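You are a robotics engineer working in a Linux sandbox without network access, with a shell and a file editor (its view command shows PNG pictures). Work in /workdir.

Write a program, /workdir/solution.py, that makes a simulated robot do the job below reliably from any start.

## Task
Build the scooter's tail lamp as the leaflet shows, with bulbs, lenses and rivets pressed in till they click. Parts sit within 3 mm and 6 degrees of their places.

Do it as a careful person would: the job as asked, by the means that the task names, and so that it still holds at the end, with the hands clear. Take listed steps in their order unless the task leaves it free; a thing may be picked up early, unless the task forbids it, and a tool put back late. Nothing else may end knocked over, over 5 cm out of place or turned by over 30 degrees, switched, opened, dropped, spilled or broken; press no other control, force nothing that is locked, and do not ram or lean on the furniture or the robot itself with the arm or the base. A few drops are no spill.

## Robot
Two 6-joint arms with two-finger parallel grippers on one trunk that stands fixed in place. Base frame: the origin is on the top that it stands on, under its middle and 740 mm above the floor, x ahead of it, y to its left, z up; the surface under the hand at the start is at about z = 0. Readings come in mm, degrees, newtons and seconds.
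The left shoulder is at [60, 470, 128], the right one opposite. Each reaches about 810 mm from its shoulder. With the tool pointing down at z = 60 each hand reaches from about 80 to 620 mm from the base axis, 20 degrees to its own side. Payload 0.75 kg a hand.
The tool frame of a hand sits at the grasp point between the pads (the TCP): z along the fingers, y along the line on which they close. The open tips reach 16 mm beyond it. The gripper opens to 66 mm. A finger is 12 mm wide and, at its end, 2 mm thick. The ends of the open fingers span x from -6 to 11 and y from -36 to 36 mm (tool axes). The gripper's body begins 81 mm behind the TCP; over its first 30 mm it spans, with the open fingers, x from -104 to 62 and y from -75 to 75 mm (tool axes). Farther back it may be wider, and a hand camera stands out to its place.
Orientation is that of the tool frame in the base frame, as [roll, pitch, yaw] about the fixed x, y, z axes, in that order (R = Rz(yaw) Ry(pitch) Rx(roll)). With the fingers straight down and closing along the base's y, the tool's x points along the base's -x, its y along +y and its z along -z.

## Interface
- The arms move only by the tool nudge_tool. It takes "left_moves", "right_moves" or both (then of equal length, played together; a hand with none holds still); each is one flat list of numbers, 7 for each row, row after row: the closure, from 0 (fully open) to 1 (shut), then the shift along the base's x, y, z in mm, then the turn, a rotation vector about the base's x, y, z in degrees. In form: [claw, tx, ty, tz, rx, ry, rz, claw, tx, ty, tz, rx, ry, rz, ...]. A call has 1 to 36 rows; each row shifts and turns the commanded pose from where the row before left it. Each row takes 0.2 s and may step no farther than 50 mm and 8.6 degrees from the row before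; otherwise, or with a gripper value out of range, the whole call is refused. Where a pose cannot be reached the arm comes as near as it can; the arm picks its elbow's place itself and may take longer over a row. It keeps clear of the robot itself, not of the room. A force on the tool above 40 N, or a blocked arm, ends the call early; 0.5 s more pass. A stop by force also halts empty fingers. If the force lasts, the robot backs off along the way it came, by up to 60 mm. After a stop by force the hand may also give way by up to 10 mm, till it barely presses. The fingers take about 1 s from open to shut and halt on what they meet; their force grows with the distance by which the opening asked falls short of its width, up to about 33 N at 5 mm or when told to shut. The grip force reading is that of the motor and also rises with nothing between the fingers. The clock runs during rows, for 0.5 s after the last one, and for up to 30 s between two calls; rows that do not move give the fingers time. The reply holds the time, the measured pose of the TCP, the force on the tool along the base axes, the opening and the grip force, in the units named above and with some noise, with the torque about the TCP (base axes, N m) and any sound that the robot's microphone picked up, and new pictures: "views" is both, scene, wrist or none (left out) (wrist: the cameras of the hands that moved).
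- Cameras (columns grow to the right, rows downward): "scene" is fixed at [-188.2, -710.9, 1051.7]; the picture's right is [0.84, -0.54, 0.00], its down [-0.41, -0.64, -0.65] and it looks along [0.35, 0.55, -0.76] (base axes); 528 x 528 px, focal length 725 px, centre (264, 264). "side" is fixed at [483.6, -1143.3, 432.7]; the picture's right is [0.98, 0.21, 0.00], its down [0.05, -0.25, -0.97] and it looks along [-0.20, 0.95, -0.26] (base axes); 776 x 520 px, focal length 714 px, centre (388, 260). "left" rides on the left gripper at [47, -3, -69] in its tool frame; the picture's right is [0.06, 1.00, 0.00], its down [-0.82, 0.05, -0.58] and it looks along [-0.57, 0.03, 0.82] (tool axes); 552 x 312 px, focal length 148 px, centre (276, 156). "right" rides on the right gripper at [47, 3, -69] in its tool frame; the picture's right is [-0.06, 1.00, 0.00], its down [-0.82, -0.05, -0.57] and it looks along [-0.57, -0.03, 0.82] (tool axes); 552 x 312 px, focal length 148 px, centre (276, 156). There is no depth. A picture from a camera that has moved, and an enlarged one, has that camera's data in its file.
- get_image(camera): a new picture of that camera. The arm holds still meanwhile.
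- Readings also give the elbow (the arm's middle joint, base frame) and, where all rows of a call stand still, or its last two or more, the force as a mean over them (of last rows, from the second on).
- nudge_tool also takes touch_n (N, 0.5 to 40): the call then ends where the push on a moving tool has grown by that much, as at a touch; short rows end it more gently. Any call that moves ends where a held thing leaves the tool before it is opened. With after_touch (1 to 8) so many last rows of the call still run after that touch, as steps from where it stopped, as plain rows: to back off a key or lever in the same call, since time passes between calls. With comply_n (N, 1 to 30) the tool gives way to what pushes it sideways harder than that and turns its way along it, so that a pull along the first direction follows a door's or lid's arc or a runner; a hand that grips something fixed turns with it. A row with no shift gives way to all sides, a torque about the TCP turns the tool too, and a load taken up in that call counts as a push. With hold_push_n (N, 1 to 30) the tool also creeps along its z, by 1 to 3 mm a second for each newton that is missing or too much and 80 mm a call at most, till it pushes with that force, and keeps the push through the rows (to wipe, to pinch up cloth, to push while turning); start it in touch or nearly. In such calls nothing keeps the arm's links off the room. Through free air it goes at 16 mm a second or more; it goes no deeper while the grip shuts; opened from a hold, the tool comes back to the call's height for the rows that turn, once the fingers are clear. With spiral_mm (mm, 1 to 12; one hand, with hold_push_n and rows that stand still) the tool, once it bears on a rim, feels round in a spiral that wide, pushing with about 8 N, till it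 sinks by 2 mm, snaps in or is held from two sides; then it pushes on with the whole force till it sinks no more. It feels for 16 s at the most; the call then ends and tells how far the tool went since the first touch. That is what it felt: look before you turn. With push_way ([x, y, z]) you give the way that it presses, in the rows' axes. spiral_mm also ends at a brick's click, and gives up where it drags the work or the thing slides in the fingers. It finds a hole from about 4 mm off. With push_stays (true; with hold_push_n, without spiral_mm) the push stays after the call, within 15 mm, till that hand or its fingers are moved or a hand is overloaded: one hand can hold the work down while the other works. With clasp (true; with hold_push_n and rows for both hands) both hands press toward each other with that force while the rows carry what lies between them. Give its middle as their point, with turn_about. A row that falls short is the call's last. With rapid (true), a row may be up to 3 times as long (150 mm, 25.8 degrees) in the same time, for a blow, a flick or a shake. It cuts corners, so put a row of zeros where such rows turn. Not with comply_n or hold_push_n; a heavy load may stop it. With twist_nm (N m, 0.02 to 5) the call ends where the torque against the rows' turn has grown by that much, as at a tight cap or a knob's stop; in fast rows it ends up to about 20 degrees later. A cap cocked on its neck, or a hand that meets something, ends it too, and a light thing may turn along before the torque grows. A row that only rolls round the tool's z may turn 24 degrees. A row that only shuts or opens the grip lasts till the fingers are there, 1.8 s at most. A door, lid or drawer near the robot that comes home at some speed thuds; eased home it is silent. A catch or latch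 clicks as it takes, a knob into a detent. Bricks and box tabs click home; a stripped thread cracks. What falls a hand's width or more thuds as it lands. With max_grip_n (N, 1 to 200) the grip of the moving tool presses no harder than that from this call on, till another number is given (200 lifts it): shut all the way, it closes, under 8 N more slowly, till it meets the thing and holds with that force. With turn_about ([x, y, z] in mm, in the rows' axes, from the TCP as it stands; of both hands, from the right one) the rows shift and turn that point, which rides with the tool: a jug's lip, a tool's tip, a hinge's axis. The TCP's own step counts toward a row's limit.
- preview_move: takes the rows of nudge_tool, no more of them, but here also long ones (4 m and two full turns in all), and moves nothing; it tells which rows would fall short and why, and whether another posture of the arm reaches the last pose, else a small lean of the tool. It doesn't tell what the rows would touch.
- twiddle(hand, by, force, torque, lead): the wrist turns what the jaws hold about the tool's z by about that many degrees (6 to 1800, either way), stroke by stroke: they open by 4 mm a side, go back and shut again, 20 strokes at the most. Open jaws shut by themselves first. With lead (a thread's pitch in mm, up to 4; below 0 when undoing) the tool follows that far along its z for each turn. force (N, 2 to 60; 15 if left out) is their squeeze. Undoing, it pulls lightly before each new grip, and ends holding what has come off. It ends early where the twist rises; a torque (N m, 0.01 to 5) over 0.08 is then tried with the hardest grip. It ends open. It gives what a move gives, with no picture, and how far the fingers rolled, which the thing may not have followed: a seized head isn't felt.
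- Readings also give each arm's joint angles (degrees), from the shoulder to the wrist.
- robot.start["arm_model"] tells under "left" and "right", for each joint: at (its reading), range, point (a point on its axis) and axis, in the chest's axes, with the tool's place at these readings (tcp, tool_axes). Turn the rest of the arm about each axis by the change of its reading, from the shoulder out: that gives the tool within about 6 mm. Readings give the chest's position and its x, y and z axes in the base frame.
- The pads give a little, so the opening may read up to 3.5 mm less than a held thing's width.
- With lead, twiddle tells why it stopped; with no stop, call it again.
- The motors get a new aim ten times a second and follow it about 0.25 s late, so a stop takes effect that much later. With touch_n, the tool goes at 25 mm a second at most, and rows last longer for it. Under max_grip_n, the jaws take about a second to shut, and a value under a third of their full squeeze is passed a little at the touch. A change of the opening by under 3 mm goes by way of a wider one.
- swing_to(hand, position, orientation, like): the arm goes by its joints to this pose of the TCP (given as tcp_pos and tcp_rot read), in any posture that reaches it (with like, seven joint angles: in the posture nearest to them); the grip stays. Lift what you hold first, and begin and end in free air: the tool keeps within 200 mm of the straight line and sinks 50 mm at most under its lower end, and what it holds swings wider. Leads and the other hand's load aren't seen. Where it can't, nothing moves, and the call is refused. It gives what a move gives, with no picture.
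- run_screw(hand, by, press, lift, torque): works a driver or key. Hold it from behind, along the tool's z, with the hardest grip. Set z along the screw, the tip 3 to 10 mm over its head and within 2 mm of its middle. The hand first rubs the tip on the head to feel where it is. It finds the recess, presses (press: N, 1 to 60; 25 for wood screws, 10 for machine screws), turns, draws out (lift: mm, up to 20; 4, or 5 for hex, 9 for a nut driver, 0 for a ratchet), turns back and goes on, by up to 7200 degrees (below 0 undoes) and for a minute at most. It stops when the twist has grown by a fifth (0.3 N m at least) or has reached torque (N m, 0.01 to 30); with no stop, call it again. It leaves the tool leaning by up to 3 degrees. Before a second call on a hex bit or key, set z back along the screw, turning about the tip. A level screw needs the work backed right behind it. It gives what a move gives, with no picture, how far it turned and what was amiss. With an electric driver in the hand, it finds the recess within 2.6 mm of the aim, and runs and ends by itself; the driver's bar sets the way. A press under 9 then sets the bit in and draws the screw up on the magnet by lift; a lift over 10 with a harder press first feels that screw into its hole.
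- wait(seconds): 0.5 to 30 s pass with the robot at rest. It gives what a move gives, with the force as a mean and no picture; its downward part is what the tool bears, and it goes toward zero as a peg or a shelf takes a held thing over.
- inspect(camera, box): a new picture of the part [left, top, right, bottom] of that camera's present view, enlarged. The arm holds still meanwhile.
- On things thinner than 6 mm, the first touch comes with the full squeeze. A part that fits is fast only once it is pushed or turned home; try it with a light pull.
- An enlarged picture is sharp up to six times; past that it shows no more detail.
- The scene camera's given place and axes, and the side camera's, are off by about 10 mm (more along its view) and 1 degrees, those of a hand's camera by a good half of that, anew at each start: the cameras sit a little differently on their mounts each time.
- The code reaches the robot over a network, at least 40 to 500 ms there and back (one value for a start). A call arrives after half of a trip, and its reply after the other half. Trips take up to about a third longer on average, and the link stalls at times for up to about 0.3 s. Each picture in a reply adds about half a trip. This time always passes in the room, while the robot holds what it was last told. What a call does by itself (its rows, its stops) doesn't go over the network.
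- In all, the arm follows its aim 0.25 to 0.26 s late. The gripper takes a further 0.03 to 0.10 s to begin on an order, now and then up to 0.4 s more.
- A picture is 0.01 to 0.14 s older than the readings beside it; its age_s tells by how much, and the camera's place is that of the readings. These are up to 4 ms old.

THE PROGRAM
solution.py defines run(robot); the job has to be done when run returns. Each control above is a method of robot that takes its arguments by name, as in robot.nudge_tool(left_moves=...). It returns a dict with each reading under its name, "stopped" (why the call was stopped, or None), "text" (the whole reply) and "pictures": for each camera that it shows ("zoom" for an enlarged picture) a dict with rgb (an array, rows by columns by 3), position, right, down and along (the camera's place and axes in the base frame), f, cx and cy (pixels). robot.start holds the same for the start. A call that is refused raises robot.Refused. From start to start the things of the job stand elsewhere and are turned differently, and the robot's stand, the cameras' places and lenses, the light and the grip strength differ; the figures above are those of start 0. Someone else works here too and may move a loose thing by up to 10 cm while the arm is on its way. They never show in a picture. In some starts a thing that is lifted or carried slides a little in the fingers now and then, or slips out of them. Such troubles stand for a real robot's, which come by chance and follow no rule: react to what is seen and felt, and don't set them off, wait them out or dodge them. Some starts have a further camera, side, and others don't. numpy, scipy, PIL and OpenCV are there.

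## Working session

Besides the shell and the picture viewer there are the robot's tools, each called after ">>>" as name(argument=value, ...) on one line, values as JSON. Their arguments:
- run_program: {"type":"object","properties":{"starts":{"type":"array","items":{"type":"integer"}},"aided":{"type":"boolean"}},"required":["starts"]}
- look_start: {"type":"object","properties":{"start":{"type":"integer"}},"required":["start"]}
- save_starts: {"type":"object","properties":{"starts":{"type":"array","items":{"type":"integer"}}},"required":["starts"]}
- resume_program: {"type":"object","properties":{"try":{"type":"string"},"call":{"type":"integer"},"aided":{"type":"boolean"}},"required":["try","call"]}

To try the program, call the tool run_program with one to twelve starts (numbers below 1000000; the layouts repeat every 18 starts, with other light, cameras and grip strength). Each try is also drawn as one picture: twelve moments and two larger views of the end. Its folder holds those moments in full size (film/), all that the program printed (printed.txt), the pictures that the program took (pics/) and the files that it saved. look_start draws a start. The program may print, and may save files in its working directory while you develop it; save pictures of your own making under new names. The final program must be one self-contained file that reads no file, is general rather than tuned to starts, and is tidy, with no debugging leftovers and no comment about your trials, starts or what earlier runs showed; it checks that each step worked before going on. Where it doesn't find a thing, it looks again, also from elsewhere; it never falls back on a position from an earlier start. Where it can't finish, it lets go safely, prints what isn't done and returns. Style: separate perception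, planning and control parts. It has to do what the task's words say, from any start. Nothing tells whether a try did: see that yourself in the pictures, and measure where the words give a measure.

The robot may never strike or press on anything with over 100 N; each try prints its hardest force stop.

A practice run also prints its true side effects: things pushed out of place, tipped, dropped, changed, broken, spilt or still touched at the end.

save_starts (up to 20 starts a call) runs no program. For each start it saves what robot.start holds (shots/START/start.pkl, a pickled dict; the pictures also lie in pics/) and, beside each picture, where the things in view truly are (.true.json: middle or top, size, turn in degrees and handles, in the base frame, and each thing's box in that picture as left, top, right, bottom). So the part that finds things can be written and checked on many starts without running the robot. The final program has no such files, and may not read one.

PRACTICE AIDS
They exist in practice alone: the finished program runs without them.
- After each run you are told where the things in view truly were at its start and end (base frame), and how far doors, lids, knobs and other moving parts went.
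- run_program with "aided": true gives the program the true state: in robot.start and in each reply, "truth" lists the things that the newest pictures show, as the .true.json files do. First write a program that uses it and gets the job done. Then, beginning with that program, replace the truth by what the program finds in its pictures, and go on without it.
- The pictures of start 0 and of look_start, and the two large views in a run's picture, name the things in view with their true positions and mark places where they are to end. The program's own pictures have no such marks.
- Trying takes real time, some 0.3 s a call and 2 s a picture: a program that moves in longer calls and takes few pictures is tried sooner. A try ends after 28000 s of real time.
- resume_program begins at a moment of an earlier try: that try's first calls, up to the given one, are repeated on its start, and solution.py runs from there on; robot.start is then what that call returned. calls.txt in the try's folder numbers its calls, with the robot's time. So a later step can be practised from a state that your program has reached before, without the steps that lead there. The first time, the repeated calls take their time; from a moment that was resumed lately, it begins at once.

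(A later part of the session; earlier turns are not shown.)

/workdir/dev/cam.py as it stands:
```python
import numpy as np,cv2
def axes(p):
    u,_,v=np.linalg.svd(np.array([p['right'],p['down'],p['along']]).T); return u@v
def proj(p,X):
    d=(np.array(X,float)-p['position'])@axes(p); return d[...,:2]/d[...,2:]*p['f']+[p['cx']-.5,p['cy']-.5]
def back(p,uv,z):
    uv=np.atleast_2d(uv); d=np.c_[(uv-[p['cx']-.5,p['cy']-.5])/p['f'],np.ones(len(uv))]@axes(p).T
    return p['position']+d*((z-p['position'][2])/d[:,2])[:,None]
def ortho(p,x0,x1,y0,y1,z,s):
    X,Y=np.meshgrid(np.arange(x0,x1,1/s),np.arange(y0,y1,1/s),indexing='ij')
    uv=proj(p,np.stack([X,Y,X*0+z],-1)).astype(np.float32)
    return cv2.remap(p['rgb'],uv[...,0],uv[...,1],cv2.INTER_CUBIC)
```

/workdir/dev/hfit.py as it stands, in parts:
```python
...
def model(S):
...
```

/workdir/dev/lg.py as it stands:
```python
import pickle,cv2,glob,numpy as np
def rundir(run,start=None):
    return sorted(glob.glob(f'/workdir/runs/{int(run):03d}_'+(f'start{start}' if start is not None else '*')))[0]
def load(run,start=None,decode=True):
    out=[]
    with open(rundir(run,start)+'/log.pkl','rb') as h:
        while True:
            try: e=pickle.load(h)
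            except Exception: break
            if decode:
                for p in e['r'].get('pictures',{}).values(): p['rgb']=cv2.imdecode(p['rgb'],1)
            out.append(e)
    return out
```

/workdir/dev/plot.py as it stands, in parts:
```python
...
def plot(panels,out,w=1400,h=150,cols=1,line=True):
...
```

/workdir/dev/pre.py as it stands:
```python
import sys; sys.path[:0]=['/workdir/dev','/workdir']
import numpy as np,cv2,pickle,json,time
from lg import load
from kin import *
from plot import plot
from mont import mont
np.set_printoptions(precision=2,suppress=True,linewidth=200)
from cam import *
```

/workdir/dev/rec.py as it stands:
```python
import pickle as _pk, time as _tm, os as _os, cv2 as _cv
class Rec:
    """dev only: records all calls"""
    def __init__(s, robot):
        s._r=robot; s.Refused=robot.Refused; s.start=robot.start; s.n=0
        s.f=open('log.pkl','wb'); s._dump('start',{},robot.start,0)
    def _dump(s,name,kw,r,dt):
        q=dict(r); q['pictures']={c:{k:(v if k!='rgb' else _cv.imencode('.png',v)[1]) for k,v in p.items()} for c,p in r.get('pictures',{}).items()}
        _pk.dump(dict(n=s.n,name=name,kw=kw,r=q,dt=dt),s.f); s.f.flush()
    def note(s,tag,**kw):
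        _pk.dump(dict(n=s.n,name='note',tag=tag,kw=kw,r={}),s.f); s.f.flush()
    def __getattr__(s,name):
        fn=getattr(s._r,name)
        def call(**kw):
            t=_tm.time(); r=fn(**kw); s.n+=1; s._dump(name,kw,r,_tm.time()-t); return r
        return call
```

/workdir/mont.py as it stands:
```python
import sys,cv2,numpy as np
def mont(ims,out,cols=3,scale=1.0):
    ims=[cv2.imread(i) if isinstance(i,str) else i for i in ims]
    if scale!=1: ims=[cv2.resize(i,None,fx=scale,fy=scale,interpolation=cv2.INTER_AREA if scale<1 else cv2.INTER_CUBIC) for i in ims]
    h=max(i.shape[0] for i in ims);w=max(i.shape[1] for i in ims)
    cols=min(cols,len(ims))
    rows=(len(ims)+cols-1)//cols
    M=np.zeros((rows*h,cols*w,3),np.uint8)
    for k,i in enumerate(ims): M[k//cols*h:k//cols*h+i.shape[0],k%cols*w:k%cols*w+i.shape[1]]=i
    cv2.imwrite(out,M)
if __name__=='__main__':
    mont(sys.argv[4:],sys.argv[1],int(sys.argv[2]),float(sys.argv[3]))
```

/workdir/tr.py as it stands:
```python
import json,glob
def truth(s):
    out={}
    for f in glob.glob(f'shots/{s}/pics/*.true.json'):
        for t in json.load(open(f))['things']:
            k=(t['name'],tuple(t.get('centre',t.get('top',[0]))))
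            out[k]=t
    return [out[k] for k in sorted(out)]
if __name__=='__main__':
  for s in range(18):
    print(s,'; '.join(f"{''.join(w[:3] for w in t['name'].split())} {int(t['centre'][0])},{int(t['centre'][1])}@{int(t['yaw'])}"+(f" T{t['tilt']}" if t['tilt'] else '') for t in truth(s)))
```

```bash
cd /workdir; mkdir -p src; cat > src/a_head.py <<'E'
"""Builds the scooter's tail lamp as the leaflet shows.

Order of work: reflectors, clear bulbs, orange bulbs, lenses, surround, rivets.

The file has five parts: geometry, control, perception, planning and the job.
Lengths are in mm, angles in degrees, forces in newtons. A pose is a 4 x 4 matrix
in the base frame unless its name says otherwise.
"""
from dataclasses import dataclass, field

import cv2
import numpy as np
from scipy.optimize import least_squares
from scipy.spatial.transform import Rotation

# =============================================================================
# Geometry
# =============================================================================

UP = np.array([0.0, 0.0, 1.0])


def rot(vector):
    """Rotation matrix of a rotation vector."""
    return cv2.Rodrigues(np.radians(np.asarray(vector, float)))[0]


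def rotvec(matrix):
    return Rotation.from_matrix(matrix[:3, :3]).as_rotvec(degrees=True)


def pose(position=(0, 0, 0), rotation=None):
    out = np.eye(4)
    out[:3, 3] = position
    if rotation is not None:
        out[:3, :3] = rotation
    return out


def flat_pose(x, y, z=0.0, yaw=0.0):
    return pose((x, y, z), rot((0, 0, yaw)))


def inverse(frame):
    back = frame[:3, :3].T
    return pose(-back @ frame[:3, 3], back)


def carry(frame, points):
    """Points given in a frame, expressed in that frame's parent."""
    return np.asarray(points, float) @ frame[:3, :3].T + frame[:3, 3]


def shifted(frame, shift):
    return pose(frame[:3, 3] + shift, frame[:3, :3])


def nudged(frame, step):
    """A frame after a shift and a turn (six numbers) along its own axes."""
    return frame @ pose(step[:3], rot(step[3:]))


def difference(frame, other):
    """The six numbers that nudge one frame onto the other."""
    step = inverse(frame) @ other
    return np.r_[step[:3, 3], rotvec(step)]


def yaw_of(frame):
    return np.degrees(np.arctan2(frame[1, 0], frame[0, 0]))


def tilt_of(frame):
    return np.degrees(np.arccos(np.clip(frame[2, 2], -1, 1)))


def wrap(angle, period=360.0):
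    return (angle + period / 2) % period - period / 2


def norm(vectors):
    return np.linalg.norm(vectors, axis=-1)


def unit(vectors):
    return vectors / np.maximum(norm(vectors), 1e-9)[..., None]


def hand_rotation(yaw, lean=0.0, roll=0.0):
    """Fingers down. At yaw 0 they close along y; a positive lean lowers the camera's side."""
    return rot((0, 0, yaw)) @ rot((0, -lean, 0)) @ rot((roll, 0, 0)) @ np.diag([-1.0, 1.0, -1.0])


class Linkage:
    """One arm's kinematics: waist, shoulder, elbow, forearm roll, wrist pitch, tool roll."""

    LOW = np.array([-170.0, -85.0, 14.0, -120.0, 12.0, -168.0])
    HIGH = np.array([170.0, 76.0, 158.0, 120.0, 122.0, 168.0])

    def __init__(self, model, chest):
        points = np.array(model["point"]) + chest
        self.shoulder = points[1]
        self.upper = norm(points[3] - points[1])
        self.fore = norm(points[5] - points[3])
        self.hand = norm(np.array(model["tcp"]) + chest - points[5])

    def chain(self, q):
        """The tool's pose, and each joint's axis and a point on it."""
        waist = rot((0, 0, q[0]))
        elbow = self.shoulder + waist @ rot((0, q[1], 0))[:, 2] * self.upper
        fore = waist @ rot((0, q[1] + q[2] - 90, 0)) @ rot((q[3], 0, 0))
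        wrist = elbow + fore[:, 0] * self.fore
        tool = fore @ rot((0, q[4] + 90, 0)) @ rot((0, 0, q[5]))
        axes = np.array([UP, waist[:, 1], waist[:, 1], fore[:, 0], fore[:, 1], tool[:, 2]])
        points = np.array([self.shoulder, self.shoulder, elbow, wrist, wrist, wrist])
        return pose(wrist + tool[:, 2] * self.hand, tool), axes, points

    def forward(self, q):
        return self.chain(q)[0]

    def solve(self, tool):
        """Joint angles for a tool pose; out of reach, the elbow comes out straight."""
        reach = tool[:3, 3] - tool[:3, 2] * self.hand - self.shoulder
        cosine = (reach @ reach - self.upper ** 2 - self.fore ** 2) / (2 * self.upper * self.fore)
        elbow = np.arccos(np.clip(cosine, -1, 1))
        shoulder = (np.arctan2(np.hypot(reach[0], reach[1]), reach[2])
                    - np.arctan2(self.fore * np.sin(elbow), self.upper + self.fore * np.cos(elbow)))
        q = np.degrees([np.arctan2(reach[1], reach[0]), shoulder, elbow])
        m = (rot((0, 0, q[0])) @ rot((0, q[1] + q[2] - 90, 0))).T @ tool[:3, :3]
        wrist = [np.arctan2(m[1, 2], -m[2, 2]), np.arccos(np.clip(m[0, 2], -1, 1)),
                 np.arctan2(m[0, 1], -m[0, 0])]
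        return np.r_[q, np.degrees(wrist)]

    def margin(self, tool):
        """Degrees left to the nearest joint limit; below zero the pose is out of reach."""
        q = self.solve(tool)
        return min((q - self.LOW).min(), (self.HIGH - q).min())

    def torques(self, q, force, point):
        """Joint torques (N m) that a force at a point of the hand exerts."""
        _, axes, points = self.chain(q)
        return (axes * np.cross(point - points, force)).sum(1) / 1000

    def weight_torques(self, q):
        tool, axes, points = self.chain(q)
        links = (((points[1] + points[2]) / 2, 7.8, 2), ((points[2] + points[3]) / 2, 7.4, 3),
                 (points[3] + 80 * tool[:3, 2], 7.8, 6))
        total = np.zeros(6)
        for centre, weight, joints in links:
            lever = centre - points[:joints]
            total[:joints] += weight * (axes[:joints, 1] * lever[:, 0] - axes[:joints, 0] * lever[:, 1])
        return total / 1000

    def line(self, start, end, step, turn):
        """Joint angles along a straight line, turning the way round that the wrist allows."""
        q0, q1 = self.solve(start), self.solve(end)
        sweep = [self.forward(q0 + (q1 - q0) * s) for s in np.linspace(0, 1, 5)]
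        angle = sum(norm(difference(a, b)[3:]) for a, b in zip(sweep, sweep[1:]))
        shift = end[:3, 3] - start[:3, 3]
        count = int(np.ceil(max(norm(shift) / step, angle / turn, 1e-6)))
        return [self.solve(pose(start[:3, 3] + shift * s, self.forward(q0 + (q1 - q0) * s)[:3, :3]))
                for s in np.arange(1, count + 1) / count]


E
cat > src/c_control.py <<'E'
# =============================================================================
# Control
# =============================================================================

class Stopped(Exception):
    """A move ended early or could not be made."""


class Arm:
    """Moves one arm in true coordinates, making up for its joints' sag, friction and offsets."""

    STIFFNESS = np.radians([43.0, 265.0, 227.0, 78.0, 37.0, 10.4])   # N m a degree
    SAG = np.array([0.0, 0.09, 0.0, 0.0, 0.1, 0.0])
    SAG_PER_NM = np.array([0.0, 0.162, 0.15, 0.7, 0.4, 0.0])
    BAND = np.array([0.31, 0.14, 0.52, 0.19, 0.15, 0.37])            # friction's dead band
    BAND_PER_NM = np.array([0.0, 0.089, 0.0, 0.0, 0.0, 0.0])
    LAG_ROWS = np.array([0.28, 0.0, 0.03, 0.06, 0.45, 0.2])          # behind the quickest joint
    OPENING = 66.0

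    def __init__(self, robot, side):
        self.robot, self.side = robot, side
        self.sign = 1 if side == "left" else -1
        self.links = Linkage(robot.start["arm_model"][side], np.round(robot.start["chest position"]))
        self.offsets = np.zeros(6)      # true joint angles less their readings
        self.claw = 0.0
        self.sounds = []
        self._read(robot.start)
        self._guess_command()

    def reading_in(self, reply):
        turn = Rotation.from_euler("xyz", reply[self.side + "_tcp_rot"], degrees=True)
        return pose(reply[self.side + "_tcp_pos"], turn.as_matrix())

    def _read(self, reply):
        self.motors = self.links.solve(self.reading_in(reply))
        self.width = reply[self.side + "_width"]
        self.force = np.array(reply.get(self.side + "_mean force", reply[self.side + "_ft_force"]))

    @property
    def tool(self):
        """Where the tool truly is."""
        return self.links.forward(self.motors + self.offsets)

    def _give(self, motors):
        """How far the joints sag, and how wide their dead bands are."""
        load = self.links.weight_torques(motors)
        return self.SAG + self.SAG_PER_NM * load, self.BAND + self.BAND_PER_NM * abs(load)

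    def _guess_command(self):
        self.command = self.links.forward(self.motors - self._give(self.motors)[0])
        self.command_known = False

    def renew_command(self):
        """In free air, give an absolute aim, so that the commanded pose is known exactly."""
        position = np.round(self.command[:3, 3], 1)
        angles = np.round(Rotation.from_matrix(self.command[:3, :3]).as_euler("xyz", degrees=True), 1)
        try:
            reply = self.robot.swing_to(hand=self.side, position=position.tolist(), orientation=angles.tolist())
        except self.robot.Refused:
            return
        self._read(reply)
        self.command = pose(position, Rotation.from_euler("xyz", angles, degrees=True).as_matrix())
        self.command_known = not reply["stopped"]

    def _play(self, commands, **options):
        """Send commanded joint angles as rows."""
        rows, aims, aim = [], [], self.command
        for q in commands:
            goal = self.links.forward(q)
            shift, turn = goal[:3, 3] - aim[:3, 3], rotvec(goal[:3, :3] @ aim[:3, :3].T)
            count = int(max(norm(shift) / 49, norm(turn) / 8.5)) + 1
            shift, turn = np.round(shift / count, 1), np.degrees(np.round(np.radians(turn / count), 4))
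            for _ in range(count):
                aim = pose(aim[:3, 3] + shift, rot(turn) @ aim[:3, :3])
                rows.append([self.claw, *shift, *turn])
                aims.append(aim)
        for first in range(0, len(rows), 36):
            batch = np.array(rows[first:first + 36])
            reply = self.robot.nudge_tool(**{self.side + "_moves": batch.ravel().tolist()}, **options)
            self._read(reply)
            self.command = aims[first + len(batch) - 1]
            self.sounds += [word for word in ("click", "thud") if word in reply["text"].lower()]
            if reply["stopped"]:
                self._guess_command()
                raise Stopped(reply["stopped"])
        return reply

    def follow(self, path, rest=1, **options):
        """Run through true joint angles. The last row centres the dead bands, so nothing creeps."""
        path = np.vstack([self.motors, np.array(path) - self.offsets])
        path = np.vstack([path] + [path[-1]] * (rest + 1))
        commands, way = [], np.zeros(6)
        for before, here, after in zip(path, path[1:], path[2:]):
            sag, band = self._give(here)
            way = np.clip(way + (here - before) / 0.04, -1, 1)
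            commands.append(here - sag + band * way + self.LAG_ROWS * (after - before) / 2)
        return self._play(commands + [path[-1] - sag], **options)

    def move(self, *goals, step=40.0, turn=7.5, **options):
        """Go through tool poses along straight lines, easing into the last one."""
        path, here = [self.motors + self.offsets], self.tool
        for goal in goals:
            path += self.links.line(here, goal, step, turn)
            here = goal
        last = path[-1] - path[-2]
        if abs(last).max() > 1.0:
            path[-1:] = [path[-1] - last * share for share in (0.4, 0.1, 0.0)]
        return self.follow(path[1:], **options)


E
cat > dev/e3.py <<'E'
def run(robot):
    robot=Rec(robot); L=Arm(robot,'left'); R=Arm(robot,'right')
    for a in(L,R): a.renew_command()
    L.move(pose([260,350,260],hand_rotation(0)))
    rng=np.random.default_rng(2)
    for k in range(16):
        G=pose([rng.uniform(200,380),rng.uniform(-300,0),rng.uniform(90,110)],hand_rotation(rng.uniform(-30,100),rng.uniform(0,25)))
        R.move(shifted(G,UP*30)); robot.note('e',k=0,G=shifted(G,UP*30),T=R.tool,m=R.motors,g=R.links.solve(shifted(G,UP*30)))
        for i in range(1,5):
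            R.move(G,step=5); robot.note('e',k=i,G=G,T=R.tool,m=R.motors,g=R.links.solve(G))
        R._read(robot.wait(seconds=2)); robot.note('e',k=5,G=G,T=R.tool,m=R.motors,g=R.links.solve(G))
    s=robot.start['pictures']['side']; X=np.array([330,-330,230.]); az=np.degrees(np.arctan2(*(X-s['position'])[[1,0]]))
    def shot(X,half):
        d=X-s['position']; z=d@s['along']; u,v=d@s['right']/z*s['f']+s['cx'],d@s['down']/z*s['f']+s['cy']; h=half*s['f']/z
        robot.inspect(camera='side',box=[u-h*1.49,v-h,u+h*1.49,v+h]); robot.note('side',T=R.tool)
    for yaw,claws in((az,(0,.15,.3,.45,.6,.7,.8,.9,1)),(az-90,(1,))):
        R.move(pose(X,hand_rotation(yaw))); R.move(pose(X,hand_rotation(yaw)))
        for c in claws:
            R.claw=c; r=R.follow([R.motors],rest=4); print(c,R.width,r['right_gripper_force'])
            if c in(0,1): shot(X+UP*10,38)
            if c==claws[0]: shot(X+UP*100,135)
E
cat src/a_head.py src/c_control.py dev/rec.py dev/e3.py > solution.py; ./py - <<'E'
import sys; sys.path.insert(0,'.')
from solution import *
import pickle
from tr import truth
s=pickle.load(open('shots/0/start.pkl','rb'))
class R: start=s
for side in('left','right'):
    a=Arm(R,side); print(a.motors.round(2),s[side+'_joint angles'],difference(a.tool,a.reading_in(s)).round(4),a.links.upper,a.links.fore,a.links.hand)
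    q=np.array([20,30,60,25,70,-100.]); print(a.links.solve(a.links.forward(q)),a.links.weight_torques(q))
print([t for k in (4,7,17) for t in truth(k) if 'leaf' in t['name']])
E
```

```text
[-6.2310e+01  4.3920e+01  2.4540e+01 -5.0000e-02  1.1293e+02 -6.1820e+01] [62.3, 32.7, 0.0, 35.7, 0.1, 113.0, 61.9] [ 0.  0.  0. -0.  0. -0.] 305.8659837248987 300.07763995339604 199.75980576682588
[  20.   30.   60.   25.   70. -100.] [ 0.00000000e+00  6.58533357e+00  3.66431343e+00 -2.47809907e-01
  1.93424724e-01 -6.23501251e-17]
[ 2.541e+01  1.766e+01  7.135e+01 -3.000e-02  9.211e+01  2.521e+01] [25.4, 6.5, 0.0, 82.5, 0.0, 92.2, 25.1] [ 0. -0. -0.  0.  0.  0.] 305.90648897988416 300.0546283595706 199.8423628763431
[  20.   30.   60.   25.   70. -100.] [ 0.00000000e+00  6.58545577e+00  3.66404880e+00 -2.47809907e-01
  1.93424724e-01 -6.23501251e-17]
[{'name': 'tail lamp leaflet', 'centre': [632.0, -6.0, 133.0], 'size': [420.0, 193.0, 265.0], 'yaw': -88.0, 'tilt': 0, 'foot_top_z': [0.0, 265.0], 'box': [0, 139, 250, 312]}, {'name': 'tail lamp leaflet', 'centre': [611.0, -88.0, 133.0], 'size': [420.0, 193.0, 265.0], 'yaw': -91.0, 'tilt': 0, 'foot_top_z': [0.0, 265.0], 'box': [82, 158, 288, 312]}, {'name': 'tail lamp leaflet', 'centre': [630.0, -49.0, 133.0], 'size': [420.0, 193.0, 265.0], 'yaw': -86.0, 'tilt': 0, 'foot_top_z': [0.0, 265.0], 'box': [69, 169, 311, 312]}]
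```

>>> run_program(starts=[1])

```text
start 1: the program crashed; ended at 238 s after 104 calls; force stops 0; side effects: none; picture: runs/005_start1/film.png
truly, at the start (base frame, mm): long reflector middle [397.0, -145.0, 10.0], turned -105.0 degrees; round reflector middle [131.0, -33.0, 10.0], turned 60.0 degrees; round reflector middle [385.0, 161.0, 10.0], turned -62.0 degrees; black lamp surround middle [493.0, 6.0, 7.0], turned 90.0 degrees; clear stop bulb middle [181.0, 38.0, 21.0], turned -15.0 degrees; clear stop bulb middle [120.0, -148.0, 21.0], turned -143.0 degrees; orange indicator bulb middle [156.0, -300.0, 19.0], turned 131.0 degrees; orange indicator bulb middle [205.0, -128.0, 19.0], turned -138.0 degrees; red lens middle [343.0, 26.0, 24.0], turned -68.0 degrees; orange lens middle [270.0, 240.0, 24.0], turned -57.0 degrees; orange lens middle [136.0, 160.0, 24.0], turned -66.0 degrees; push rivet middle [305.0, -80.0, 12.0], turned 46.0 degrees; push rivet middle [456.0, -287.0, 12.0], turned -27.0 degrees; large lapped valve middle [274.0, -405.0, 40.0], turned -90.0 degrees; bulb board middle [304.0, -255.0, 10.0], turned -90.0 degrees; small lapped valve middle [274.0, -465.0, 40.0], turned -90.0 degrees
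truly, at the end (base frame, mm): long reflector middle [397.0, -145.0, 10.0], turned -105.0 degrees; round reflector middle [131.0, -33.0, 10.0], turned 60.0 degrees; round reflector middle [385.0, 161.0, 10.0], turned -62.0 degrees; black lamp surround middle [493.0, 6.0, 7.0], turned 90.0 degrees; clear stop bulb middle [181.0, 38.0, 21.0], turned -15.0 degrees; clear stop bulb middle [120.0, -148.0, 21.0], turned -143.0 degrees; orange indicator bulb middle [156.0, -300.0, 19.0], turned 131.0 degrees; orange indicator bulb middle [205.0, -128.0, 19.0], turned -138.0 degrees; red lens middle [343.0, 26.0, 24.0], turned -68.0 degrees; orange lens middle [270.0, 240.0, 24.0], turned -57.0 degrees; orange lens middle [136.0, 160.0, 24.0], turned -66.0 degrees; push rivet middle [305.0, -80.0, 12.0], turned 46.0 degrees; push rivet middle [456.0, -287.0, 12.0], turned -27.0 degrees; large lapped valve middle [274.0, -405.0, 40.0], turned -90.0 degrees; small lapped valve middle [274.0, -465.0, 40.0], turned -90.0 degrees; bulb board middle [304.0, -255.0, 10.0], turned -90.0 degrees
0 66.0 0.1
Traceback (most recent call last):
  File "solution.py", line 311, in run
    if c==claws[0]: shot(X+UP*100,135)
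                    ~~~~^^^^^^^^^^^^^^
  File "solution.py", line 305, in shot
    robot.inspect(camera='side',box=[u-h*1.49,v-h,u+h*1.49,v+h]); robot.note('side',T=R.tool)
    ~~~~~~~~~~~~~^^^^^^^^^^^^^^^^^^^^^^^^^^^^^^^^^^^^^^^^^^^^^^^
  File "solution.py", line 289, in call
    t=_tm.time(); r=fn(**kw); s.n+=1; s._dump(name,kw,r,_tm.time()-t); return r
                    ~~^^^^^^
Refused: -49.26552750953101 is not a number from 0 to 520
```

```bash
cd /workdir; cat > /tmp/a.py <<'E'
from pre import *
L=load(5); N=[e['kw'] for e in L if e.get('tag')=='e']
for k in range(6):
    E=np.array([np.r_[n['T'][:3,3]-n['G'][:3,3],n['m']-n['g']] for n in N if n['k']==k]); print(k,E.mean(0),E.std(0))
P=[]
for j in range(6):
    x=[(b['g']-a['m'])[j] for a,b in zip(N,N[1:]) if b['k'] in(2,3,4)]; y=[(b['m']-a['m'])[j] for a,b in zip(N,N[1:]) if b['k'] in(2,3,4)]
    P.append((f'j{j} moved vs wanted',[(x,y),(x,x)]))
plot(P,'v/b.png',w=450,h=220,cols=3,line=False)
ims=[]
for a,e in zip(L,L[1:]):
    if e.get('tag')=='side':
        p=a['r']['pictures']['zoom']; T=e['kw']['T']; im=np.clip(255*(p['rgb'][...,::-1]/255.)**.6,0,255).astype(np.uint8).copy()
        ax=0 if abs(T[:3,0]@p['right'])>.5 else 1; st=10 if p['f']>2500 else 25
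        for i in range(-6,7):
            for k in range(-10,3):
                u=proj(p,T[:3,3]+T[:3,ax]*i*st+T[:3,2]*k*st); cv2.circle(im,(int(u[0]),int(u[1])),4 if i==k==0 else 1,(0,0,255) if i>=0 else (255,255,0),-1)
        ims.append(im)
mont([ims[i] for i in(0,3,1,4)],'v/a.png',2)
E
./py /tmp/a.py
```

```text
0 [ 0.11  0.23  0.06  0.02  0.01 -0.02 -0.02 -0.08 -0.02] [0.89 0.88 0.74 0.13 0.11 0.14 0.15 0.18 0.17]
1 [-0.38 -0.59 -0.33 -0.01 -0.05  0.12 -0.    0.01  0.03] [0.53 0.65 0.71 0.04 0.13 0.14 0.12 0.14 0.17]
2 [ 0.19 -0.07  0.36  0.   -0.04 -0.01 -0.08  0.01  0.04] [0.49 0.72 0.84 0.04 0.08 0.18 0.13 0.12 0.17]
3 [ 0.07  0.08  0.15 -0.    0.   -0.02 -0.02 -0.02 -0.02] [0.49 0.74 0.7  0.05 0.06 0.15 0.14 0.18 0.2 ]
4 [ 0.19 -0.02  0.25 -0.01 -0.01 -0.03 -0.03  0.02  0.02] [0.53 0.74 0.74 0.06 0.07 0.13 0.12 0.22 0.11]
5 [ 0.21  0.09  0.36 -0.01 -0.03 -0.02 -0.02 -0.03  0.01] [0.44 0.53 0.61 0.05 0.06 0.12 0.1  0.21 0.11]Traceback (most recent call last):
  File "/tmp/a.py", line 19, in <module>
    mont([ims[i] for i in(0,3,1,4)],'v/a.png',2)
          ~~~^^^
IndexError: list index out of range
```

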